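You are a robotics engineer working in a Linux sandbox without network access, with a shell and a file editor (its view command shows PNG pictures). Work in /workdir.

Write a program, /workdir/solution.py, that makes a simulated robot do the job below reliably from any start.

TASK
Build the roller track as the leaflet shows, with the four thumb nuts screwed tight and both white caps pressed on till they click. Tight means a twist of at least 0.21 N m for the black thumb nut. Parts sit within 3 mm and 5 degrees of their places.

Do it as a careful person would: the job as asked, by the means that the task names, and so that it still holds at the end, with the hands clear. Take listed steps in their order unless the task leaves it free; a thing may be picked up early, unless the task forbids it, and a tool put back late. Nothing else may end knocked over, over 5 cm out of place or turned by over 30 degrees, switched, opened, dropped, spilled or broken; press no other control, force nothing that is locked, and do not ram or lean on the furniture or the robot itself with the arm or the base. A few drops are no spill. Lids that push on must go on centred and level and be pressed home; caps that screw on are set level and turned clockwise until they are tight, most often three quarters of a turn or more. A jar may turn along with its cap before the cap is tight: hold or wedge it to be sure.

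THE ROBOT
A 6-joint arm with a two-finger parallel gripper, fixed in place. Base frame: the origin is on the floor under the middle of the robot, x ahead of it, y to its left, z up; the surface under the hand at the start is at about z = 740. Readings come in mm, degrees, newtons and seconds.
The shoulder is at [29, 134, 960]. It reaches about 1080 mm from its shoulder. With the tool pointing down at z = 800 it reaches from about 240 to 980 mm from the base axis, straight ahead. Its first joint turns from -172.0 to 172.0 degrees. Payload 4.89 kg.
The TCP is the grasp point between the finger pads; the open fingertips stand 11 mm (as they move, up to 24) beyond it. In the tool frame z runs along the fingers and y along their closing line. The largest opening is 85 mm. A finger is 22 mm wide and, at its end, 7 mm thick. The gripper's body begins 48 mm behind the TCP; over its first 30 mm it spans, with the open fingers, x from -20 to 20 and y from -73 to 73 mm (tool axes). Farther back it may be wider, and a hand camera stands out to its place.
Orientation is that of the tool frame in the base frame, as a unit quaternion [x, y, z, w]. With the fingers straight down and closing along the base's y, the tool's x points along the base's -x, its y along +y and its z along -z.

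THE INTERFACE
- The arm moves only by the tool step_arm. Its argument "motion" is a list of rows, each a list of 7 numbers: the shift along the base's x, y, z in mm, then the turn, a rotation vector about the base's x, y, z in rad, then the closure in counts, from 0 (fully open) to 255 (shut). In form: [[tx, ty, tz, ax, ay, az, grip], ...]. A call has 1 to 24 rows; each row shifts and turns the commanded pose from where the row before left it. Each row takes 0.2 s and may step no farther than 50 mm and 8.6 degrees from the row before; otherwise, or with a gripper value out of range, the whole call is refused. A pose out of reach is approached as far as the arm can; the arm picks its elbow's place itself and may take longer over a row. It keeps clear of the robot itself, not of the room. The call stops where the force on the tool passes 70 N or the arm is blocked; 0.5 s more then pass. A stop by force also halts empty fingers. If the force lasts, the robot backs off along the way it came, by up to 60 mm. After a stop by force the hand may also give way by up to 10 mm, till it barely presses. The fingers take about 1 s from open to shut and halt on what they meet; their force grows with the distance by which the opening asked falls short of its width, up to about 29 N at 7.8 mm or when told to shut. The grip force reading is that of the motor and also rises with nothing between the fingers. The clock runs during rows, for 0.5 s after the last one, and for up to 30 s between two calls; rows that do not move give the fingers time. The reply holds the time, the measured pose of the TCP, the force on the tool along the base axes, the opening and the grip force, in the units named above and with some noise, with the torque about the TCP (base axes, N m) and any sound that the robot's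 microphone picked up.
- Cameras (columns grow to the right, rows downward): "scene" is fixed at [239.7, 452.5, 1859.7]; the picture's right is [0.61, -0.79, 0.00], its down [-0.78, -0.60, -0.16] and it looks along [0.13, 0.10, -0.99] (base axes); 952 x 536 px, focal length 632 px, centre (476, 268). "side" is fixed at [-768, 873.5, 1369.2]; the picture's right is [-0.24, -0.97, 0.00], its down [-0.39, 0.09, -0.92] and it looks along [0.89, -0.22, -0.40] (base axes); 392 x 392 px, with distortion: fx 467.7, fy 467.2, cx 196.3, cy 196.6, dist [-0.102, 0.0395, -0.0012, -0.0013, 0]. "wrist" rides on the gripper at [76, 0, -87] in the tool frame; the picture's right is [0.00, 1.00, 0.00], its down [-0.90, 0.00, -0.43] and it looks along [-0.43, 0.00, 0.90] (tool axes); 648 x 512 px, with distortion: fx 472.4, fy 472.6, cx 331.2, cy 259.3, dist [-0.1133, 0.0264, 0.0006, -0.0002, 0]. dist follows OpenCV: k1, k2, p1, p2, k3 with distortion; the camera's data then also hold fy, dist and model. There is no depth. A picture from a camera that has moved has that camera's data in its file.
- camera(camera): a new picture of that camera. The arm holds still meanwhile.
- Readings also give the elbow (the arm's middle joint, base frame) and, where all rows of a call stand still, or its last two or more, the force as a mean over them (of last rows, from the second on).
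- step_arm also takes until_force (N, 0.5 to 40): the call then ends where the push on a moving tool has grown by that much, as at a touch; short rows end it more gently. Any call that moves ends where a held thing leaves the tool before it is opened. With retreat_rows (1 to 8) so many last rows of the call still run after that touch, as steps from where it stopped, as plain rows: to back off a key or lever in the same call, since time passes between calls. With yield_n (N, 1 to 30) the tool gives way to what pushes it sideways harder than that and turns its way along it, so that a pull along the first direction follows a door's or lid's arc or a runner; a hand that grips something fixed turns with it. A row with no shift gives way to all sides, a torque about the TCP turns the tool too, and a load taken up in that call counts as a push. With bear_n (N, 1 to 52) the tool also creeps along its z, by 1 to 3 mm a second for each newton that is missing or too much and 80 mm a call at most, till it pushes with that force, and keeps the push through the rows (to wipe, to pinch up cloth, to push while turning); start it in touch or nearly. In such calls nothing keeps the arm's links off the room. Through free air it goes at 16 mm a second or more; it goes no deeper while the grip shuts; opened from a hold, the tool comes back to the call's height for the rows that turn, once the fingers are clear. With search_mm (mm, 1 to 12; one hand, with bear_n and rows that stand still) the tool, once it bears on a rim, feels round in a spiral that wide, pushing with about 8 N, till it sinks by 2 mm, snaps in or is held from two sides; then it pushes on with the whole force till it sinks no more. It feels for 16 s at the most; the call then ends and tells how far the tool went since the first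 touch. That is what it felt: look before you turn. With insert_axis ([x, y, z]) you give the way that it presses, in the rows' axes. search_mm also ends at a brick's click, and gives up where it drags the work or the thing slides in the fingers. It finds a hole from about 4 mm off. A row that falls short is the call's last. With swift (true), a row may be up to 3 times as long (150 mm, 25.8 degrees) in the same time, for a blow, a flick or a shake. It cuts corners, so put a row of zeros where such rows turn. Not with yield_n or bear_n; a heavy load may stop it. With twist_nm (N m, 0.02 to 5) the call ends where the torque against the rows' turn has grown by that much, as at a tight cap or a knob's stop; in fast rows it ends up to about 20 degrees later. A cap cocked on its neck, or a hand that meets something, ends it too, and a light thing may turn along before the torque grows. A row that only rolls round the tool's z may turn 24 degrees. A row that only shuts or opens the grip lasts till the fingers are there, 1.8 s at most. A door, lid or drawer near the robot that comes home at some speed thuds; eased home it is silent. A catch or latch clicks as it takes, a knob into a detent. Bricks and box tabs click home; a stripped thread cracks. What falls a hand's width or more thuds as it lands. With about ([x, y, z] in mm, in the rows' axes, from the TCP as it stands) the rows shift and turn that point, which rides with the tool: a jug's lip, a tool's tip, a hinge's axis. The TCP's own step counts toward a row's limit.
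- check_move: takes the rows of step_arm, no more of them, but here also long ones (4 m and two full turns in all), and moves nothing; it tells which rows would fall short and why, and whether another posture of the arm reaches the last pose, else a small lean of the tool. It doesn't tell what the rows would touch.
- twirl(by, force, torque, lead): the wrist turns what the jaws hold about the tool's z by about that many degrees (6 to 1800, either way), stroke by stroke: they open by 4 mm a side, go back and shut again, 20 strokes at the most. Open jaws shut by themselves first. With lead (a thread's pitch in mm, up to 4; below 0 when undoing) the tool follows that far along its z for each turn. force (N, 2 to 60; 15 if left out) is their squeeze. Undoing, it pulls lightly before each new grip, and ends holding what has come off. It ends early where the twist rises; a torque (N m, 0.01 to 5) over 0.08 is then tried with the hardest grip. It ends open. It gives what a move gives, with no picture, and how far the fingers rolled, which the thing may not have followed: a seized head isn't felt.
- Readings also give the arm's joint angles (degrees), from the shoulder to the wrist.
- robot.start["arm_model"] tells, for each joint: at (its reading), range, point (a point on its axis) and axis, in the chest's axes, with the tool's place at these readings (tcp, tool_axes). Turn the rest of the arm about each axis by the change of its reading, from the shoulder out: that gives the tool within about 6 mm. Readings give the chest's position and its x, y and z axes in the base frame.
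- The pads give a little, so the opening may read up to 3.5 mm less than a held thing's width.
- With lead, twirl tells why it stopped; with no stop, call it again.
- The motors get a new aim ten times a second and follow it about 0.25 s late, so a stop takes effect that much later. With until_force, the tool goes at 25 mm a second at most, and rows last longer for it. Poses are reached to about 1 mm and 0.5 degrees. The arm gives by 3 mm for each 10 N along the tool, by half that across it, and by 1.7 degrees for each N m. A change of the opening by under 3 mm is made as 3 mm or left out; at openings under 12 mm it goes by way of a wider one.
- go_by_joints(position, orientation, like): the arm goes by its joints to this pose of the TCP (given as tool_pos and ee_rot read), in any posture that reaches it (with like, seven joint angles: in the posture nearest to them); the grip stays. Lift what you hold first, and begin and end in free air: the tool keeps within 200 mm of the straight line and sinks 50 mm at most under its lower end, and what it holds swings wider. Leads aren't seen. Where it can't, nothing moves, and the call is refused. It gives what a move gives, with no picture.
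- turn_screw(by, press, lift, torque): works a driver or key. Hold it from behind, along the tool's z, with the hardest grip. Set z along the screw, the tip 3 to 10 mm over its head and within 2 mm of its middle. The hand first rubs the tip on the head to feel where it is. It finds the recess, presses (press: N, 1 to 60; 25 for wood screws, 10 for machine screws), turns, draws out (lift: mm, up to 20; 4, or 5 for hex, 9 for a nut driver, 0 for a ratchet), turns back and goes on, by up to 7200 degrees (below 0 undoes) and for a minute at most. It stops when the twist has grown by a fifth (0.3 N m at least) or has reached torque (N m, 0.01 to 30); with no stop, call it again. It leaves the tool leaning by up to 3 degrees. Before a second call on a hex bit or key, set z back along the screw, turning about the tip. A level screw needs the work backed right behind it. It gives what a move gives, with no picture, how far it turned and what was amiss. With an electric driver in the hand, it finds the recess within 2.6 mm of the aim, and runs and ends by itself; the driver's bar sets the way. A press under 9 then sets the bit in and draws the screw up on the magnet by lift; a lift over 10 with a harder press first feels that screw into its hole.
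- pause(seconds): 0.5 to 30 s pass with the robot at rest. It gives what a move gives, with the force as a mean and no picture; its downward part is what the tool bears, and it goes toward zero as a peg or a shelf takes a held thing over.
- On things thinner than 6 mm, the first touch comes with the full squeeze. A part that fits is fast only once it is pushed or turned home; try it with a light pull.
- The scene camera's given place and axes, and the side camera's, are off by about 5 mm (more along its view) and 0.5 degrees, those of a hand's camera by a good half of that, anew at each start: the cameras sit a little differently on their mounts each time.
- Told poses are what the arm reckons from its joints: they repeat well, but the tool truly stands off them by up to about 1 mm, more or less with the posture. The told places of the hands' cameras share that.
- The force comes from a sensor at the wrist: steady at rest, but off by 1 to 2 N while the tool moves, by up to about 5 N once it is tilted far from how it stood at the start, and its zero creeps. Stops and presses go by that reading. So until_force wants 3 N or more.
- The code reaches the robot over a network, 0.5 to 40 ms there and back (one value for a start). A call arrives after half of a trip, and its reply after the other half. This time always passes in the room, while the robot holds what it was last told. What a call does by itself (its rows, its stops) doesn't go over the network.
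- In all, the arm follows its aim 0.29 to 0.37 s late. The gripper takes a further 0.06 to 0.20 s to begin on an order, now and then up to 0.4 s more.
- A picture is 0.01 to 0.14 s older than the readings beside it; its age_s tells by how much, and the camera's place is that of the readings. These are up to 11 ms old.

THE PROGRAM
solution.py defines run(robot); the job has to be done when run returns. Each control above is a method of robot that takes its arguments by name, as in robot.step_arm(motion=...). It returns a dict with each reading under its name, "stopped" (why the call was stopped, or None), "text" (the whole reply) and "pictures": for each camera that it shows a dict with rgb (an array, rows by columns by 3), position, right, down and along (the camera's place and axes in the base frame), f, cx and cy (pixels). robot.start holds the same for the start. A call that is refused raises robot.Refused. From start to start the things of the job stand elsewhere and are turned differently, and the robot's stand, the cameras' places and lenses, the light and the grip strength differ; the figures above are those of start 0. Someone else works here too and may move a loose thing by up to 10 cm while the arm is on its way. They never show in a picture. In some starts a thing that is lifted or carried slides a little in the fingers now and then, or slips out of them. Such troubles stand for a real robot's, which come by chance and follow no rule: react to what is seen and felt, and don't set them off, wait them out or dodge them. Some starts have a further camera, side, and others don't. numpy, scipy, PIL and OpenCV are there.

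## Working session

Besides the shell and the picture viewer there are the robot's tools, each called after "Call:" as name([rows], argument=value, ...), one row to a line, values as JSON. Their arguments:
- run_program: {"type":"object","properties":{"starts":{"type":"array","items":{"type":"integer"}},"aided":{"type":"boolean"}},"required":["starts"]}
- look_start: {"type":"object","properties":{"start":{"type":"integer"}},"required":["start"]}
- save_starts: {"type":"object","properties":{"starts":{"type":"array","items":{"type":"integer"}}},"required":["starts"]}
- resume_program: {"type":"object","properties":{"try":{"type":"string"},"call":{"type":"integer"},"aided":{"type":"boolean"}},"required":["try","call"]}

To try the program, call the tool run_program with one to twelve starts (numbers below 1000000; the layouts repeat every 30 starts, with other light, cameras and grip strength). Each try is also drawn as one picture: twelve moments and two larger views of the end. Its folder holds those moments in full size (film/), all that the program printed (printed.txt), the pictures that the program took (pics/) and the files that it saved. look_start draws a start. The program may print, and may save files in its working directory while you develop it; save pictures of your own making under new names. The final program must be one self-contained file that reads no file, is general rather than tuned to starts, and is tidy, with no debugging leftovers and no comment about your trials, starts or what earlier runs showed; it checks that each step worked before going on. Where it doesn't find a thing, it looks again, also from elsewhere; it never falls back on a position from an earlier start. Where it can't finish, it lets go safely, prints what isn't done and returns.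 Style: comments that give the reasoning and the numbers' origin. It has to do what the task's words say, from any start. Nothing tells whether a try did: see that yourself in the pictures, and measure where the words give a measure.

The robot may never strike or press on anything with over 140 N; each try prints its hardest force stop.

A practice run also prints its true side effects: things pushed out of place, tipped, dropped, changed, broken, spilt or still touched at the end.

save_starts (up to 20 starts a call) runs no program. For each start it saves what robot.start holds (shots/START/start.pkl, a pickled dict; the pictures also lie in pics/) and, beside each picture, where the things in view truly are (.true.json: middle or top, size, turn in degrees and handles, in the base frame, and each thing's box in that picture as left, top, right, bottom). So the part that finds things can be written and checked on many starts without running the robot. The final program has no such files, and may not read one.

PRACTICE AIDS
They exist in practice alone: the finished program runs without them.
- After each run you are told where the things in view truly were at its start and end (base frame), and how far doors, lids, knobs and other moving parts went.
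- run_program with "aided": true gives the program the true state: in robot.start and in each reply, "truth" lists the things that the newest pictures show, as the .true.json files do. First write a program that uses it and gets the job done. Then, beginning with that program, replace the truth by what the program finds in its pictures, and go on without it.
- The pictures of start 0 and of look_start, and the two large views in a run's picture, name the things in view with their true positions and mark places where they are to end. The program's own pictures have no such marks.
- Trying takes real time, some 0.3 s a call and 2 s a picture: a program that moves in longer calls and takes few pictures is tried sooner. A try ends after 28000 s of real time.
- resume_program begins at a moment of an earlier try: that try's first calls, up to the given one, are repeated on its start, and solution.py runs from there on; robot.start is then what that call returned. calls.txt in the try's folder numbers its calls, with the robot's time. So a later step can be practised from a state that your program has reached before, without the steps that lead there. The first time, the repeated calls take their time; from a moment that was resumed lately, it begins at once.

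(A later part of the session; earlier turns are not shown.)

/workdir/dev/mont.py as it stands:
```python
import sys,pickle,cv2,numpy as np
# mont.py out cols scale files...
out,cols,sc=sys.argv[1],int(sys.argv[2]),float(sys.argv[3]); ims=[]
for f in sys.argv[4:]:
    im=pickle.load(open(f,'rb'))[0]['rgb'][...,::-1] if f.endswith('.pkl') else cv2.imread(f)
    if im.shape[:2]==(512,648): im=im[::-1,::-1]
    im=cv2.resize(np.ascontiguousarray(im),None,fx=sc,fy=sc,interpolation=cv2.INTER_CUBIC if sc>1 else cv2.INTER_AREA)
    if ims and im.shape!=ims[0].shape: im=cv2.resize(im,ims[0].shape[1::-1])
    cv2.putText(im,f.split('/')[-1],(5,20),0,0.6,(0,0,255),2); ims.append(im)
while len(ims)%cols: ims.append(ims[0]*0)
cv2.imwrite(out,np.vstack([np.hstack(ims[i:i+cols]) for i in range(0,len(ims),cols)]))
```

```bash
cd /workdir; ./L 9 | awk '/STEP 0 /{f=1} f' | cut -c1-220 | grep -v "^   #.* [0-9]*  at.*op 85" | grep -v "^     [ ?M] \(roller\|thumb\|cap\|end\|guide\)" | head -120
```

```text
##### STEP 0 far rail
> inspect rail
  fit[inspect] rail 0.87 [-220.08  -55.18   -1.38] [-0.1  -0.19 89.98] 
    TRUE-est (own axes) [-0.6 -0.6 -0.5] {'yaw': -135.0, 'tilt': 0, 'foot_top_z': [752.0, 776.0]}
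  fit[inspect] rail 0.87 [-220.08  -55.18   -1.38] [-0.1  -0.19 89.98] 
    TRUE-est (own axes) [-0.6 -0.6 -0.5] {'yaw': -135.0, 'tilt': 0, 'foot_top_z': [752.0, 776.0]}
< inspect [26.0s] True [-220.08  -55.18   -1.38] [-0.1  -0.19 89.98]
> plan rail  15 3 
< plan [0.3s] tool [-220.14  -55.2    16.05] tilt 0 roll 6 pitch 0 grasp [ 0.    0.   17.43] margin 16
> take rail   16
  fit[take] rail 0.93 [-220.13  -55.57   -1.23] [ 0.18 -0.49 89.94] d=[-0.39  0.05  0.15] [-0.02 -0.37 -0.05]
    TRUE-est (own axes) [-0.2 -0.7 -0.6] {'yaw': -135.0, 'tilt': 0, 'foot_top_z': [752.0, 776.0]}
   #40 t96/111 2  at [-220.1  -56.1   61.6] F [0.1 0.  0.3] T [-0.06 -0.    0.02] op 34.3/0 
   #41 t98/112 7 {'until_force': 6} at [-220.1  -54.5   35.9] F [ 0.3 -0.3  0.5] T [0.03 0.04 0.01] op 34.3/0 
   #42 t99/113 3 {'until_force': 6} at [-219.8  -54.7   23.5] F [ 0.1 -0.1  0.8] T [0.01 0.01 0.01] op 34.3/0 
   #43 t100/113 2 {'until_force': 6} at [-219.9  -54.5   16.3] F [0.5 0.2 0.5] T [-0.04  0.06  0.01] op 34.3/0 
   #44 t102/115 2  at [-219.9  -54.5   16.1] F [0.3 0.1 0.5] T [-0.26  0.09 -0.13] op 17.9/20 
   #45 t105/118 5 {'until_force': 8} at [-220.2  -54.7   98. ] F [ 0.4 -0.4 -0.3] T [0.05 0.05 0.  ] op 0.0/16 stopped in row 5: the held thing left the tool; the commanded pose is now the measured one
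! take: the part has slipped out of the fingers
!!! far rail: the part has slipped out of the fingers
> recover
   #46 t106/118 2  at [-220.1  -54.6   97.8] F [ 0.3 -0.1 -0.2] T [-0.03  0.04  0.  ] op 0.0/16 
   #47 t107/119 1 {'until_force': 8} at [-220.1  -54.6   98.8] F [ 0.2  0.2 -0.1] T [-0.05  0.04 -0.02] op 0.0/16 
> follow_plate
   #48 t108/119 2  at [-220.1  -54.6   98.7] F [ 0.3  0.1 -0.2] T [-0.05  0.04 -0.01] op 0.0/16 
  fit[glance] base plate 0.95 [-0.13  4.21  0.  ] [-0.   -0.   -0.04] d=[0.37 1.91 0.  ] [-0.   -0.   -0.96]
< follow_plate [3.5s] [0.3  1.91 0.  ] [-0.   -0.   -0.96]
> occupant rail 
  fit[occupant] rail 0.00 [-0.74 86.1  26.89] [ -5.89   7.18 176.88] 
    TRUE-est (own axes) [213.9 149.8 -26.1] {'yaw': -135.0, 'tilt': 0, 'foot_top_z': [752.0, 776.0]}
  fit[occupant] rail 0.00 [ 3.3  92.04  7.79] [  -0.34   32.23 -177.06] 
    TRUE-est (own axes) [223.6 141.1  42. ] {'yaw': -135.0, 'tilt': 0, 'foot_top_z': [752.0, 776.0]}
< occupant [14.6s] None
> survey 
< survey [18.3s] 
       rail [-220.26  -54.77   -1.46] [-0.07 -0.23 90.39]
       rail [-275.17  -55.19   -1.34] [ 0.29  0.22 89.95]
> inspect rail
  fit[inspect] rail 0.87 [-220.16  -54.78   -1.39] [-0.1  -0.22 90.4 ] 
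    TRUE-est (own axes) [-0.3 -0.  -0.4] {'yaw': -135.0, 'tilt': 0, 'foot_top_z': [752.0, 776.0]}
  fit[inspect] rail 0.87 [-220.16  -54.78   -1.39] [-0.1  -0.22 90.4 ] 
    TRUE-est (own axes) [-0.3 -0.  -0.4] {'yaw': -135.0, 'tilt': 0, 'foot_top_z': [752.0, 776.0]}
< inspect [18.5s] True [-220.16  -54.78   -1.39] [-0.1  -0.22 90.4 ]
> plan rail  15 3 
< plan [0.2s] tool [-220.22  -54.8    16.03] tilt 0 roll 5 pitch 0 grasp [ 0.    0.   17.43] margin 16
> take rail   16
  fit[take] rail 0.93 [-220.04  -55.3    -1.18] [-0.05 -0.11 90.35] d=[-0.52 -0.11  0.22] [ 0.1   0.04 -0.04]
    TRUE-est (own axes) [ 0.3  0.1 -0.6] {'yaw': -135.0, 'tilt': 0, 'foot_top_z': [752.0, 776.0]}
   #82 t196/193 2  at [-220.   -54.8   60.8] F [0.5 0.1 0.5] T [-0.06  0.11  0.  ] op 34.1/0 
   #83 t198/194 7 {'until_force': 6} at [-220.3  -54.5   36.6] F [0.3 0.  0.1] T [-0.01  0.04  0.02] op 34.1/0 
   #84 t199/195 4 {'until_force': 6} at [-220.   -54.8   23.7] F [0.1 0.3 0.5] T [-0.06  0.03  0.  ] op 34.1/0 
   #85 t200/195 2 {'until_force': 6} at [-220.2  -54.8   16. ] F [-0.3 -0.   0.4] T [ 0.   -0.04  0.  ] op 34.1/0 
   #86 t202/197 2  at [-220.2  -54.8   16. ] F [ 0.2 -0.1  0.6] T [-0.    0.01  0.  ] op 17.9/19 
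   #87 t206/199 5 {'until_force': 8} at [-220.4  -55.   103.1] F [-0.1 -0.  -1.7] T [ 0.   -0.03  0.  ] op 17.9/20 
> bring  15
   #88 t210/202 18  at [ 1.6 82.  92.9] F [-0.9 -0.6 -1. ] T [ 0.08 -0.11  0.  ] op 17.9/19 
  fit[check_hold] rail 0.82 [ 1.01 85.17 75.43] [ -0.61 -16.06 177.95] d=[ 0.22  0.03 -0.19] [-0.01  0.32 -0.14]
    TRUE-est (own axes) [-0.6  0.2 -0.4] {'yaw': -46.0, 'tilt': 10, 'foot_top_z': [828.0, 855.0]}
   #90 t212/205 2 {'until_force': 5} at [ 1.2 82.2 86.2] F [-0.6 -0.6 -1. ] T [ 0.08 -0.06 -0.01] op 17.9/20 
   #91 t213/206 2 {'until_force': 5} at [ 1.9 81.8 80.9] F [-0.7 -0.  -0.6] T [-0.03 -0.08  0.  ] op 17.9/20 
> peck 
   #92 t214/206 2  at [ 1.8 81.8 81.3] F [-0.6 -0.5 -0.7] T [ 0.04 -0.08 -0.02] op 17.9/20 
   #93 t216/209 10 {'until_force': 3.5} at [ 1.4 81.8 78. ] F [-0.9 -0.1  0.4] T [ 0.01 -0.04  0.01] op 17.9/20 stopped in row 6: FORCE
   #94 t217/210 2  at [ 1.4 82.  81.5] F [-0.4 -0.2 -1.4] T [ 0.04 -0.05  0.  ] op 17.9/20 
   #95 t218/210 2  at [ 2.  82.7 82. ] F [-0.4 -0.1 -1.4] T [ 0.04 -0.05 -0.01] op 17.9/20 
   #96 t219/212 10 {'until_force': 3.5} at [ 1.7 82.5 78.4] F [-1.8 -0.6 -0.3] T [ 0.06 -0.19 -0.04] op 17.9/20 stopped in row 6: FORCE
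   #97 t221/215 2  at [ 1.7 82.5 83.8] F [-0.8 -0.9  0.3] T [ 0.13 -0.11 -0.02] op 0.0/15 stopped in row 2: the held thing left the tool; the commanded pose is now the measured one
! peck: the part has slipped out of the fingers
!!! far rail: the part has slipped out of the fingers
> recover
   #98 t222/215 2  at [ 1.7 82.5 83.6] F [-0.5 -0.7  0.2] T [ 0.12 -0.09 -0.02] op 0.0/15 
   #99 t223/216 1 {'until_force': 8} at [ 1.6 82.2 98.7] F [-0.4  0.3 -0.1] T [-0.03 -0.04 -0.02] op 0.0/16 
> follow_plate
   #100 t224/217 2  at [ 1.6 82.2 98.6] F [-0.4  0.2  0.1] T [-0.04 -0.08 -0.03] op 0.0/16 
  fit[glance] base plate 0.95 [-0.6   4.43  0.  ] [-0.   -0.   -0.02] d=[-0.47  0.22 -0.  ] [-0.   -0.    0.02]
< follow_plate [3.8s] [-0.17  2.13  0.  ] [-0.   -0.   -0.94]
> occupant rail 
  fit[occupant] rail 0.96 [  0.44 102.04  12.48] [ -0.51   4.74 172.73] 
    TRUE-est (own axes) [-0.   0.  -0.3] {'yaw': -52.0, 'tilt': 4, 'foot_top_z': [764.0, 792.0]}
  fit[occupant] rail 0.96 [  0.44 102.04  12.48] [ -0.51   4.74 172.73] 
    TRUE-est (own axes) [-0.   0.  -0.3] {'yaw': -52.0, 'tilt': 4, 'foot_top_z': [764.0, 792.0]}
< occupant [14.6s] None
> survey 
< survey [18.4s] 
       rail [-274.91  -55.38   -0.96] [ 0.02  0.04 89.94]
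     ? rail [  0.46 102.52  12.3 ] [ -0.74   3.63 172.64]
     ? rail [  0.46 102.43  12.4 ] [ -0.71   3.6  172.66]
> inspect rail
  fit[inspect] rail 0.94 [  0.32 101.77  12.83] [ -0.62   4.98 172.71] 
    TRUE-est (own axes) [-0.1 -0.3 -0.6] {'yaw': -52.0, 'tilt': 4, 'foot_top_z': [764.0, 792.0]}
  fit[inspect] rail 0.94 [  0.32 101.77  12.83] [ -0.62   4.98 172.71] 
    TRUE-est (own axes) [-0.1 -0.3 -0.6] {'yaw': -52.0, 'tilt': 4, 'foot_top_z': [764.0, 792.0]}
< inspect [23.5s] True [  0.32 101.77  12.83] [ -0.62   4.98 172.71]
> plan rail  15 3 
< plan [0.0s] None
> inspect rail
  fit[inspect] rail 0.90 [-275.01  -55.13   -1.57] [  0.21  -0.12 -90.03] 
    TRUE-est (own axes) [ 0.6  0.4 -0.3] {'yaw': 45.0, 'tilt': 0, 'foot_top_z': [752.0, 776.0]}
  fit[inspect] rail 0.90 [-275.01  -55.13   -1.57] [  0.21  -0.12 -90.03] 
    TRUE-est (own axes) [ 0.6  0.4 -0.3] {'yaw': 45.0, 'tilt': 0, 'foot_top_z': [752.0, 776.0]}
< inspect [16.6s] True [-275.01  -55.13   -1.57] [  0.21  -0.12 -90.03]
> plan rail  15 3 
< plan [0.2s] tool [-275.08  -55.15   15.85] tilt 0 roll 9 pitch 0 grasp [ 0.    0.   17.43] margin 16
> take rail   16
  fit[take] rail 0.97 [-275.11  -55.46   -0.78] [  0.02   0.24 -90.03] d=[ 0.32 -0.09  0.8 ] [-0.35  0.1   0.  ]
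    TRUE-est (own axes) [ 0.3  0.5 -1. ] {'yaw': 45.0, 'tilt': 0, 'foot_top_z': [752.0, 776.0]}
   #142 t343/313 2  at [-275.9  -55.5   61.4] F [0.3 0.2 0.1] T [0.01 0.08 0.  ] op 34.1/0 
   #143 t345/315 7 {'until_force': 6} at [-275.4  -54.3   35.2] F [0.2 0.6 0.2] T [-0.08  0.03  0.01] op 34.1/0 
   #144 t346/315 3 {'until_force': 6} at [-275.9  -55.5   23.4] F [0.3 0.7 0.2] T [-0.1   0.04  0.02] op 34.1/0 
   #145 t347/316 2 {'until_force': 6} at [-275.5  -55.1   15.7] F [0.3 0.4 0.2] T [-0.05  0.04  0.02] op 34.1/0 
   #146 t349/317 2  at [-275.6  -55.2   15.7] F [0.1 0.2 0.4] T [-0.01  0.01  0.01] op 0.0/16 
> let_go rail 16
   #147 t351/318 2  at [-275.6  -55.2   15.7] F [0.1 0.1 0.4] T [-0.04  0.03  0.02] op 34.1/0 
   #148 t352/319 3 {'until_force': 8} at [-275.8  -55.    40.9] F [ 0.1 -0.1 -0.3] T [0.02 0.02 0.01] op 34.1/0 
! take: the fingers did not get round the rail
!!! far rail: the fingers did not get round the rail
> recover
   #149 t354/319 2  at [-275.7  -55.    40.7] F [ 0.  -0.1 -0.3] T [-0.01  0.01  0.  ] op 34.1/0 
   #150 t356/320 3 {'until_force': 8} at [-275.4  -55.7   96.6] F [-0.   0.3 -0.4] T [-0.05  0.01 -0.01] op 34.1/0 
> follow_plate/workdir/runs/022_start9
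```

```bash
cd /workdir; ./L 9 | awk '/#150 /{f=1} f' | cut -c1-200 | grep -v "^   #.* [0-9]*  at.*op 85" | grep -v "^     [ ?M] \(roller\|thumb\|cap\|end\|guide\)" | grep -v "TRUE-est\|fit\[" | head -64; ./L 3 2>/dev/null | grep "tighten\|stroke \[\|< press\|heard" | cut -c1-150;  ./L 27 2>/dev/null | grep "< tighten\|heard" | cut -c1-150
```

```text
   #150 t356/320 3 {'until_force': 8} at [-275.4  -55.7   96.6] F [-0.   0.3 -0.4] T [-0.05  0.01 -0.01] op 34.1/0 
> follow_plate
   #151 t358/320 2  at [-275.4  -55.7   96.6] F [ 0.   0.3 -0.4] T [-0.07  0.01 -0.01] op 34.1/0 
< follow_plate [2.9s] [0.19 1.7  0.  ] [-0.   -0.   -0.96]
> occupant rail 
< occupant [14.2s] None
> survey 
< survey [21.0s] 
       rail [-199.12  -63.68   -1.11] [-0.32 -0.47 91.34]
     ? rail [  0.52 103.08  11.64] [ -0.62   3.64 172.78]
     ? rail [  0.52 102.98  11.76] [ -0.6    3.61 172.8 ]
> inspect rail
< inspect [23.1s] True [-199.07  -63.53   -1.35] [  0.25  -0.14 -88.67]
> plan rail  15 3 
< plan [0.2s] tool [-199.15  -63.55   16.07] tilt 0 roll 3 pitch 0 grasp [ 0.    0.   17.43] margin 16
> take rail   16
   #185 t446/402 2  at [-199.8  -62.7   60.8] F [0.  0.2 0.4] T [-0.01 -0.04  0.01] op 34.1/0 
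   #186 t449/403 7 {'until_force': 6} at [-198.9  -63.3   36.4] F [ 0.8 -0.1  0.5] T [0.01 0.12 0.01] op 34.1/0 
   #187 t450/404 4 {'until_force': 6} at [-199.1  -63.4   23.9] F [0.1 0.6 0.9] T [-0.08  0.03  0.  ] op 34.1/0 
   #188 t451/404 2 {'until_force': 6} at [-198.9  -63.2   16. ] F [0.3 0.1 0.9] T [-0.03  0.03  0.01] op 34.1/0 
   #189 t453/407 2  at [-198.9  -63.2   16. ] F [0.  0.  1.1] T [0.04 0.01 0.  ] op 17.9/20 
   #190 t457/410 5 {'until_force': 8} at [-198.9  -63.6  104.2] F [ 0.5  0.2 -1.7] T [-0.04  0.08 -0.02] op 17.9/20 
> bring  15
   #191 t460/413 15  at [ 2.2 81.5 93.3] F [-0.5 -0.5 -0.5] T [ 0.06 -0.07  0.01] op 17.9/20 
   #193 t462/415 2 {'until_force': 5} at [ 1.9 81.7 85.7] F [-0.1 -0.1 -0.5] T [ 0.   -0.03  0.02] op 17.9/19 
   #194 t463/416 2 {'until_force': 5} at [ 1.9 81.8 81.6] F [-0.4 -0.4  0.9] T [0.01 0.13 0.01] op 17.9/20 
> peck 
   #195 t464/418 2  at [ 1.7 81.6 81.9] F [-0.8 -0.3  0.5] T [ 0.01  0.07 -0.01] op 17.9/20 
   #196 t466/421 10 {'until_force': 3.5} at [ 1.7 81.8 74.9] F [-0.   0.4  1.5] T [0.05 0.19 0.03] op 17.9/20 stopped in row 9: FORCE
   #197 t467/422 2  at [ 1.7 81.6 81.7] F [-0.1 -0.1 -1.5] T [ 0.01 -0.02 -0.01] op 17.9/20 
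   #198 t468/424 2  at [ 1.4 82.6 81.3] F [-0.3 -1.8 -1.2] T [ 0.05 -0.09 -0.17] op 17.9/20 
   #199 t470/427 10 {'until_force': 3.5} at [ 1.9 82.7 74.8] F [-0.6 -0.1  1.2] T [ 0.04 -0.08  0.  ] op 17.9/20 stopped in row 8: FORCE
   #200 t472/428 2  at [ 1.9 82.6 82.3] F [-0.6 -0.4 -1.4] T [ 0.05 -0.08 -0.01] op 17.9/20 
   #201 t473/430 2  at [ 1.6 80.8 81.9] F [-0.   0.6 -0.9] T [ 0.06 -0.08  0.13] op 17.9/20 
   #202 t475/433 10 {'until_force': 3.5} at [ 1.5 80.8 74.9] F [-0.4  0.5  0.8] T [ 0.01 -0.11  0.19] op 17.9/20 stopped in row 8: FORCE
   #203 t476/435 2  at [ 2.  79.9 81.4] F [-0.6  0.8 -1. ] T [ 0.01 -0.08  0.09] op 17.9/20 
   #204 t477/436 2  at [ 2.1 81.7 82.4] F [-3.5 -0.8 -0.3] T [ 0.03 -0.17 -0.08] op 17.9/20 
   #205 t479/439 10 {'until_force': 3.5} at [ 2.  81.5 75.3] F [-2.4  0.4 -0.5] T [0.04 0.1  0.1 ] op 17.9/20 stopped in row 8: FORCE
   #206 t480/441 2  at [ 2.3 81.8 81. ] F [-4.1  0.1 -1.7] T [-0.03  0.11 -0.01] op 17.9/20 
   #207 t481/442 2  at [ 0.5 81.4 81.8] F [-0.1 -0.4 -1.2] T [ 0.04 -0.01  0.  ] op 17.9/20 
   #208 t483/444 10 {'until_force': 3.5} at [ 0.5 81.6 74.8] F [-0.6  0.4  0.8] T [ 0.02 -0.09  0.06] op 17.9/20 stopped in row 8: FORCE
   #209 t484/446 2  at [ 0.5 81.7 81.8] F [-0.6 -0.5 -1.2] T [ 0.06 -0.09 -0.01] op 17.9/20 
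   #210 t486/447 2  at [ 2.4 82.9 82.2] F [-4.2 -1.6 -0.4] T [ 0.01 -0.1  -0.17] op 17.9/20 
   #211 t488/450 10 {'until_force': 3.5} at [ 2.2 82.7 76.2] F [-2.6 -0.9 -1.1] T [-0.    0.13 -0.08] op 17.9/20 stopped in row 7: FORCE
   #212 t489/452 2  at [ 2.4 83.4 81.4] F [-4.  -1.6 -1.8] T [ 0.04  0.11 -0.14] op 17.9/20 
   #213 t490/454 2  at [ 2.2 80.6 82.4] F [-4.8  1.  -1.2] T [0.03 0.01 0.14] op 17.9/20 
   #214 t492/458 10 {'until_force': 3.5} at [ 1.9 80.3 76.3] F [-3.1  0.6 -1.1] T [0.01 0.1  0.11] op 17.9/20 stopped in row 8: FORCE
   #215 t493/460 2  at [ 2.6 80.3 82.1] F [-3.5 -0.3 -1.6] T [0.14 0.1  0.08] op 17.9/20 
   #216 t494/462 2  at [ 0.2 82.5 82. ] F [ 0.1 -1.4 -0.9] T [-0.04 -0.11 -0.19] op 17.9/20 
   #217 t496/467 10 {'until_force': 3.5} at [ 0.3 82.5 76. ] F [-0.4 -0.1 -0.7] T [-0.07 -0.03 -0.05] op 17.9/20 stopped in row 7: FORCE
   #218 t497/469 2  at [ 0.8 82.7 81.8] F [-0.6 -0.8 -1.3] T [-0.05 -0.06 -0.13] op 17.9/19 
   #219 t498/471 2  at [ 0.2 80.2 82.3] F [-0.3  0.7 -0.9] T [ 0.   -0.14  0.06] op 17.9/20 
   #220 t500/475 10 {'until_force': 3.5} at [ 0.8 80.8 74.6] F [-0.3  0.4  1.3] T [ 0.04 -0.04  0.27] op 17.9/20 stopped in row 9: FORCE
   #221 t502/477 2  at [ 0.7 80.1 81.9] F [ 1.4  0.7 -1.9] T [ 0.04 -0.06  0.09] op 17.9/20 
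   #222 t503/479 2  at [ 2.  84.  81.5] F [-1.2 -2.1 -0.9] T [-0.07 -0.06 -0.27] op 17.9/20 
   #223 t505/482 10 {'until_force': 3.5} at [ 2.3 83.7 74.7] F [-0.8 -1.4 -1.2] T [-0.02  0.04 -0.14] op 17.9/20 stopped in row 8: FORCE
   #224 t506/484 2  at [ 2.4 84.1 82.2] F [-0.3 -1.3 -1.4] T [-0.06 -0.   -0.18] op 17.9/20 
   #225 t507/487 2  at [ 2.2 78.9 82.5] F [0.1 2.1 0.2] T [ 0.04 -0.16  0.24] op 17.9/20 
   #226 t509/491 10 {'until_force': 3.5} at [ 1.7 79.3 72.4] F [-0.4  1.2 -0.7] T [ 0.05 -0.02  0.22] op 17.9/20 stopped in row 10: FORCE
> let_go rail 10
   #227 t511/493 2  at [ 1.7 79.  73.1] F [-0.8  0.2  0.4] T [ 0.04 -0.11  0.  ] op 27.6/0 
   #228 t512/493 3 {'until_force': 8} at [ 1.8 74.6 97.3] F [-0.1  0.3  0.8] T [-0.06 -0.02 -0.01] op 27.6/0 
> settle rail 
> occupant rail 
< stroke [0.4s] (np.float64(0.0), 248, -64)
< stroke [0.5s] (np.float64(0.0), 248, -64)
> tighten  
< tighten [19.6s] (np.float64(0.33069099694426074), np.int64(233))
< stroke [0.4s] (np.float64(0.0), 224, -88)
< stroke [0.5s] (np.float64(0.0), 224, -88)
> tighten  
< tighten [35.9s] (np.float64(0.34829155560967306), np.int64(197))
< stroke [0.5s] (np.float64(0.0), 232, -80)
< stroke [0.5s] (np.float64(0.0), 232, -80)
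> tighten  
< tighten [35.9s] (np.float64(0.4699742408193078), np.int64(202))
< stroke [0.4s] (np.float64(0.0), 248, -64)
< stroke [0.4s] (np.float64(0.0), 248, -64)
< stroke [0.4s] (np.float64(0.0), 248, -64)
> tighten  
< tighten [25.4s] (np.float64(0.35950609320123145), np.int64(221))
   #824 t1904/2150 3 {'bear_n': 10, 'search_mm': 3} at [139.6  26.5  74.2] F [ 0.6 -1.6  6.7] T [ 0.06  0.23 -0.01] op 16.0/44 the tool went since the
< press [6.7s] -0.20057894630565443
< tighten [20.5s] (np.float64(0.32997696456388403), np.int64(238))
< tighten [19.0s] (np.float64(0.319863269409322), np.int64(214))
< tighten [11.1s] (np.float64(0.3203830059811883), np.int64(223))
< tighten [26.7s] (np.float64(0.35054539793963974), np.int64(229))
   #724 t1711/1840 3 {'bear_n': 10, 'search_mm': 3} at [140.3  28.5  74.4] F [ 0.6 -3.7  7.2] T [ 0.25  0.16 -0.03] op 15.9/38 the tool went since the/workdir/runs/022_start9
```

```bash
cd /workdir; for s in 3 27; do ./L $s 2>/dev/null | grep "fit\[.*roller" | awk '{print $1,$3}' | tr '\n' ' ' | sed 's/fit//g'; echo; done; ls runs/022_start3/fits | sed -n 14,30p | tr '\n' ' '; python dev/mont.py /tmp/m.png 1 1.3 runs/022_start3/fits/0153_occ* runs/022_start3/fits/0130_ins*; python dev/mont.py /tmp/m2.png 2 1.3 runs/022_start3/fits/0132_take* runs/022_start3/fits/0140_check*; python -c "
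import cv2,numpy as np
a=cv2.imread('/tmp/m.png');b=cv2.imread('/tmp/m2.png');cv2.imwrite('/tmp/m.png',np.vstack([a,b]))"
```

```text
[inspect] 0.74 [take] 0.71 [check_hold] 0.48 [occupant] 0.50 [occupant] 0.50 [inspect] 0.65 [take] 0.56 [check_hold] 0.47 [occupant] 0.45 [occupant] 0.45 [occupant] 0.52 [occupant] 0.52 [occupant] 0.51 [occupant] 0.51 [inspect] 0.57 [take] 0.53 [check_hold] 0.73 [occupant] 0.50 [occupant] 0.50 [inspect] 0.65 [take] 0.54 [check_hold] 0.74 [occupant] 0.49 [occupant] 0.49 [occupant] 0.51 [occupant] 0.51 [occupant] 0.53 [occupant] 0.53 [inspect] 0.62 [take] 0.53 [check_hold] 0.74 [occupant] 0.52 [occupant] 0.52 [inspect] 0.64 [take] 0.63 [check_hold] 0.77 [occupant] 0.56 [occupant] 0.56 
[inspect] 0.75 [take] 0.72 [check_hold] 0.56 [occupant] 0.51 [occupant] 0.51 [inspect] 0.64 [take] 0.61 [check_hold] 0.65 [occupant] 0.53 [occupant] 0.54 [inspect] 0.59 [take] 0.58 [check_hold] 0.67 [occupant] 0.55 [occupant] 0.55 [inspect] 0.63 [take] 0.57 [check_hold] 0.75 [occupant] 0.64 [occupant] 0.64 [inspect] 0.63 [take] 0.52 [check_hold] 0.74 [occupant] 0.54 [occupant] 0.54 [inspect] 0.62 [take] 0.66 [check_hold] 0.78 [occupant] 0.60 [occupant] 0.60 
0112_check_hold.jpg 0124_occupant.jpg 0126_glance.jpg 0130_inspect.jpg 0132_take.jpg 0140_check_hold.jpg 0152_occupant.jpg 0156_glance.jpg 0160_occupant.jpg 0164_occupant.jpg 0166_glance.jpg 0182_inspect.jpg 0184_take.jpg 0192_check_hold.jpg 0203_occupant.jpg 0205_glance.jpg 0209_inspect.jpg [ WARN:0@0.016] global loadsave.cpp:275 findDecoder imread_('runs/022_start3/fits/0153_occ*'): can't open/read file: check file path/integrity
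Traceback (most recent call last):
  File "/workdir/dev/mont.py", line 6, in <module>
    if im.shape[:2]==(512,648): im=im[::-1,::-1]
       ^^^^^^^^
AttributeError: 'NoneType' object has no attribute 'shape'
Traceback (most recent call last):
  File "<string>", line 3, in <module>
    a=cv2.imread('/tmp/m.png');b=cv2.imread('/tmp/m2.png');cv2.imwrite('/tmp/m.png',np.vstack([a,b]))
                                                                                    ~~~~~~~~~^^^^^^^
ValueError: all the input array dimensions except for the concatenation axis must match exactly, but along dimension 1, the array at index 0 has size 1344 and the array at index 1 has size 1092
```

```bash
cd /workdir; python dev/mont.py /tmp/m.png 1 1.3 runs/022_start3/fits/0152_occ* runs/022_start3/fits/0130_ins*; python -c "
import cv2,numpy as np
a=cv2.imread('/tmp/m.png');b=cv2.imread('/tmp/m2.png');cv2.imwrite('/tmp/m.png',np.vstack([a,b]))"
```

```text
(no output)
```

View /tmp/m.png

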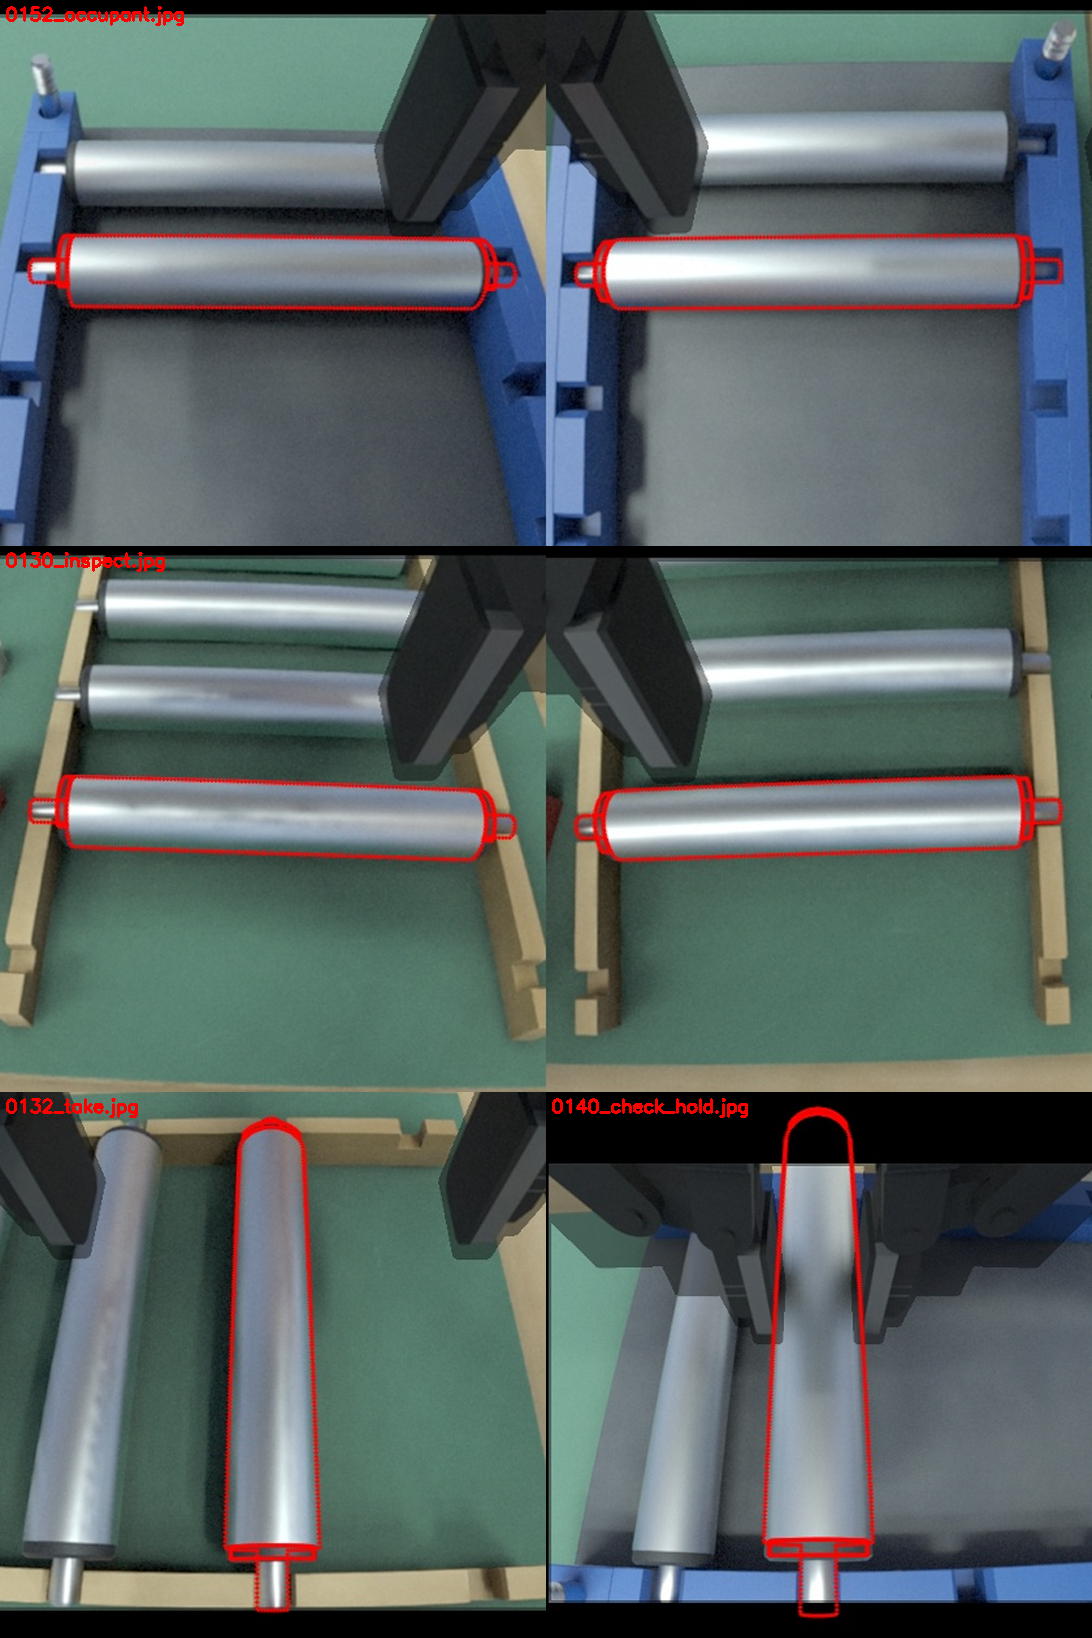

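```bash
cd /workdir; ./L 9 2>/dev/null| awk '/#190 /{f=1} /#193 /{f=0} /#227 /{f=1} f' | cut -c1-200 | grep -v "^   #.* [0-9]*  at.*op 85" | grep -v "^     [ ?M] \(roller\|thumb\|cap\|end\|guide\)" | head -40; for s in 3 27 6; do ./L $s 2>/dev/null| grep -A1 "fit\[check_hold" | cut -c1-150 | sed 's/fit.check_hold.//; s/{.*tilt/tilt/; s/, .foot.*//' | paste - - | sed 's/\[[^]]*\] \[[^]]*\] d=/d=/' | awk '{$1=$1};1'; done
```

```text
   #190 t457/410 5 {'until_force': 8} at [-198.9  -63.6  104.2] F [ 0.5  0.2 -1.7] T [-0.04  0.08 -0.02] op 17.9/20 
> bring  15
   #191 t460/413 15  at [ 2.2 81.5 93.3] F [-0.5 -0.5 -0.5] T [ 0.06 -0.07  0.01] op 17.9/20 
  fit[check_hold] rail 0.91 [ 1.99 85.04 73.63] [  0.14 -15.8  178.57] d=[-0.39 -0.14 -2.72] [ 0.02  0.07 -0.01]
    TRUE-est (own axes) [-0.3 -0.  -3.2] {'yaw': -46.0, 'tilt': 10, 'foot_top_z': [825.0, 853.0]}
   #227 t511/493 2  at [ 1.7 79.  73.1] F [-0.8  0.2  0.4] T [ 0.04 -0.11  0.  ] op 27.6/0 
   #228 t512/493 3 {'until_force': 8} at [ 1.8 74.6 97.3] F [-0.1  0.3  0.8] T [-0.06 -0.02 -0.01] op 27.6/0 
> settle rail 
> occupant rail 
   #229 t514/494 2  at [  1.8  74.8 100.3] F [-0.4 -0.3  0.3] T [ 0.04 -0.05 -0.02] op 27.6/0 
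  fit[occupant] rail 0.92 [ 0.57 84.33 36.4 ] [ -2.4   -7.19 179.78] 
    TRUE-est (own axes) [-0.6  0.1 -0.2] {'yaw': -45.0, 'tilt': 5, 'foot_top_z': [785.0, 818.0]}
  fit[occupant] rail 0.92 [ 0.57 84.33 36.4 ] [ -2.4   -7.19 179.78] 
    TRUE-est (own axes) [-0.6  0.1 -0.2] {'yaw': -45.0, 'tilt': 5, 'foot_top_z': [785.0, 818.0]}
< occupant [20.9s] None
! settle: the rail is not down in its place
!!! far rail: the rail is not down in its place
> recover
   #240 t544/517 1 {'until_force': 8} at [ 41.1   5.2 144.3] F [-4.2 -0.2  1.5] T [-0.17 -0.37 -0.43] op 85.3/0 
> follow_plate
  fit[glance] base plate 0.95 [0.05 4.27 0.  ] [-0.   -0.   -0.02] d=[0.29 0.27 0.  ] [-0.   -0.    0.02]
< follow_plate [3.9s] [0.48 1.97 0.  ] [-0.   -0.   -0.94]
> occupant rail 
  fit[occupant] rail 0.91 [ 0.4  84.34 36.43] [ -2.42  -7.19 179.78] 
    TRUE-est (own axes) [-0.7  0.1 -0.3] {'yaw': -45.0, 'tilt': 5, 'foot_top_z': [785.0, 818.0]}
  fit[occupant] rail 0.91 [ 0.4  84.34 36.43] [ -2.42  -7.19 179.78] 
    TRUE-est (own axes) [-0.7  0.1 -0.3] {'yaw': -45.0, 'tilt': 5, 'foot_top_z': [785.0, 818.0]}
< occupant [15.6s] None
> survey 
< survey [15.8s] 
     ? rail [-0.57 85.31 25.64] [  -7.97    4.84 -179.34]
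> inspect rail
  fit[inspect] rail 0.87 [ 8.49 84.43 36.55] [ -0.   178.33   7.19] 
    TRUE-est (own axes) [ 7.3 -0.2  0.2] {'yaw': -45.0, 'tilt': 5, 'foot_top_z': [785.0, 818.0]}
  fit[inspect] rail 0.87 [ 8.49 84.43 36.55] [ -0.   178.33   7.19] 
    TRUE-est (own axes) [ 7.3 -0.2  0.2] {'yaw': -45.0, 'tilt': 5, 'foot_top_z': [785.0, 818.0]}
< inspect [19.9s] True [ 8.49 84.43 36.55] [ -0.   178.33   7.19]
> restage rail
> topple rail
> plan rail  30 -inf
rail 0.89 d=[ 0.21 -0.08 -0.05] [0. 0.24 0.06] TRUE-est (own axes) [ 0.7 -0.5 1.2] tilt': 0
-- rail 0.90 d=[-0.06 0.02 -0.37] [ 0.01 -0.04 0.06]
TRUE-est (own axes) [0.2 0.4 0.8] tilt': 0 --
roller 0.48 d=[ 0.85 -0.06 -0.98] [ 0. -0.49 0.04] TRUE-est (own axes) [ 0.4 0.6 -1.7] tilt': 9
-- roller 0.47 d=[ 0.5 -0.07 1.68] [ 0. -0.4 0.15]
TRUE-est (own axes) [0.2 1.1 1.6] tilt': 9 --
roller 0.73 d=[-0.1 -0.07 1.07] [ 0. -1.3 -0.41] TRUE-est (own axes) [-0.2 0.8 0.3] tilt': 7
-- roller 0.74 d=[0.97 0.06 0.62] [ 0. -1.43 0.01]
TRUE-est (own axes) [0.5 0.9 0.6] tilt': 9 --
roller 0.74 d=[ 1.75 0.25 -0.52] [ 0.01 -2.62 -0.34] TRUE-est (own axes) [0.4 0.8 1.6] tilt': 8
-- roller 0.77 d=[ 0.37 -0.08 2.2 ] [-0. -0.35 -0.25]
TRUE-est (own axes) [-0.1 0.3 1.7] tilt': 8 --
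guide bar 0.99 d=[-0.01 -0.12 -0.49] [ 0.01 -0.36 0.03] TRUE-est (own axes) [-1.5 0. 0. ] tilt': 0
-- guide bar 0.98 d=[-0.05 -0.09 0.84] [0. 0.17 0.08]
TRUE-est (own axes) [-0.2 -1.1 1.8] tilt': 46 --
guide bar 0.97 d=[ 0.12 -0.02 1.2 ] [-0. -0.48 -0.02] TRUE-est (own axes) [-0.7 0.9 1.3] tilt': 2
-- thumb nut 0.77 d=[-0.46 0.05 0.6 ] [-0. -0.48 -0. ]
TRUE-est (own axes) [-0.3 -1. 0.9] tilt': 2 --
thumb nut 0.84 d=[-0.09 -0.03 0.18] [-0. 0.36 0. ] TRUE-est (own axes) [ 0.2 -0.6 0.7] tilt': 1
-- thumb nut 0.69 d=[-0.17 -0.07 0.4 ] [ 0. -1.39 0. ]
TRUE-est (own axes) [-0.2 -0.2 0.6] tilt': 2 --
thumb nut 0.85 d=[-0.1 -0.02 -0.01] [ 0.01 0.65 -0. ] TRUE-est (own axes) [-0. 0. 0.6] tilt': 0
-- thumb nut 0.79 d=[-0.02 -0.04 0.58] [ 0. -0.6 -0. ]
TRUE-est (own axes) [ 0.2 -0.7 1.7] tilt': 2 --
end stop 0.89 d=[-0.17 0.1 -0.1 ] [-0.15 0.15 0.11] TRUE-est (own axes) [-0.6 -1.2 0.6] tilt': 1
-- cap 0.83 d=[-1.39 -0.04 1.91] [-0. -2.18 -0. ]
TRUE-est (own axes) [0.5 1. 0.3] tilt': 1
rail 0.89 d=[ 0.21 -0.28 -0.1 ] [0.05 0.37 0.12] TRUE-est (own axes) [ 0. -0.1 -0.3] tilt': 0
-- rail 0.83 d=[-0.18 -0.24 -0.24] [ 0.02 0.06 -0.03]
TRUE-est (own axes) [ 0.6 -0.7 0.2] tilt': 0 --
roller 0.56 d=[0.62 0.22 1.13] [-0. -0.2 0.19] TRUE-est (own axes) [ 0.5 -0.2 0.4] tilt': 9
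-- roller 0.65 d=[ 2.11 0.65 -1.51] [ 0.01 -3.66 -0.53]
TRUE-est (own axes) [-0.1 0.1 0.7] tilt': 7 --
roller 0.67 d=[ 1.37 0.42 -1.17] [-0. -2.2 -0.18] TRUE-est (own axes) [ 0.6 -0.5 -0.8] tilt': 8
-- roller 0.75 d=[1.04 0.22 1.4 ] [ 0. 0.13 -0.05]
TRUE-est (own axes) [ 0.1 -0.5 0.3] tilt': 8 --
roller 0.74 d=[1.61 0.21 0.54] [0. 0.06 0.03] TRUE-est (own axes) [ 0.6 0.2 -0.2] tilt': 9
-- roller 0.78 d=[1.72 0.21 0.79] [-0.01 0.04 0.26]
TRUE-est (own axes) [ 0.1 -0. -0.5] tilt': 9 --
guide bar 0.98 d=[-0.05 0.2 -0.4 ] [-0.01 -0. -0.02] TRUE-est (own axes) [ 0.1 0. -0.4] tilt': 0
-- guide bar 0.98 d=[ 0.01 0.2 -0.42] [-0.01 -0.17 0.1 ]
TRUE-est (own axes) [ 0.1 0.4 -0.4] tilt': 0 --
thumb nut 0.83 d=[ 0.37 0.15 -0.14] [ 0.06 -0.58 0. ] TRUE-est (own axes) [ 0.4 0.7 -0.6] tilt': 2
-- thumb nut 0.91 d=[ 0.06 0.16 -0.09] [ 0.02 -0.18 0. ]
TRUE-est (own axes) [ 0. -0.2 -0. ] tilt': 1 --
thumb nut 0.76 d=[ 0.2 0.23 -0.16] [-0.04 -1.16 0. ] TRUE-est (own axes) [-0.1 0.3 -0.1] tilt': 2
-- thumb nut 0.89 d=[-0.04 -0.27 -0.17] [0.02 2.23 0. ]
TRUE-est (own axes) [ 0.5 -0.3 -0.8] tilt': 2 --
thumb nut 0.85 d=[ 0.33 0.28 -0.46] [-0.02 -0.19 -0. ] TRUE-est (own axes) [ 0.7 0.4 -0.2] tilt': 1
-- end stop 0.97 d=[ 0.45 0.22 -0.5 ] [-0.22 0.13 -0.09]
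TRUE-est (own axes) [ 0.1 0.1 -0. ] tilt': 0 --
cap 0.83 d=[-0.59 0.21 0.9 ] [ 0. -1.38 -0. ] TRUE-est (own axes) [-0.3 -0.3 -1. ] tilt': 0
rail 0.89 d=[-0.02 -0.04 -0.22] [-0. 0.56 0.06] TRUE-est (own axes) [-0.2 -0.4 0.2] tilt': 10
-- rail 0.86 d=[ 0.05 -0.17 -0.31] [ 0.01 -0.16 -0.09]
TRUE-est (own axes) [ 1.1 -0.6 -0.1] tilt': 0 --
rail 0.92 d=[-0.01 -0.02 0.41] [ 0.02 -0.23 0.28] TRUE-est (own axes) [ 0.1 -0.3 1.2] tilt': 0
-- rail 0.92 d=[-0.08 0.11 0.15] [ 0.01 -0.1 -0.02]
TRUE-est (own axes) [-0.3 -0.2 0. ] tilt': 0 --
rail 0.92 d=[-0.33 0.05 0.43] [ 0.02 -0.12 -0.02] TRUE-est (own axes) [-0.7 -0.2 0.7] tilt': 0
-- rail 0.92 d=[-0.04 0.09 0.09] [ 0.01 -0.24 0.11]
TRUE-est (own axes) [-0.2 -0.5 0.3] tilt': 1 --
rail 0.92 d=[ 0.46 0.08 -0.23] [-0.01 0.28 -0.06] TRUE-est (own axes) [-1. -0.4 -0.3] tilt': 1
-- rail 0.92 d=[-0.18 0.08 0.35] [ 0.02 -0.09 0.05]
TRUE-est (own axes) [-0.6 -0.7 0.4] tilt': 0
```

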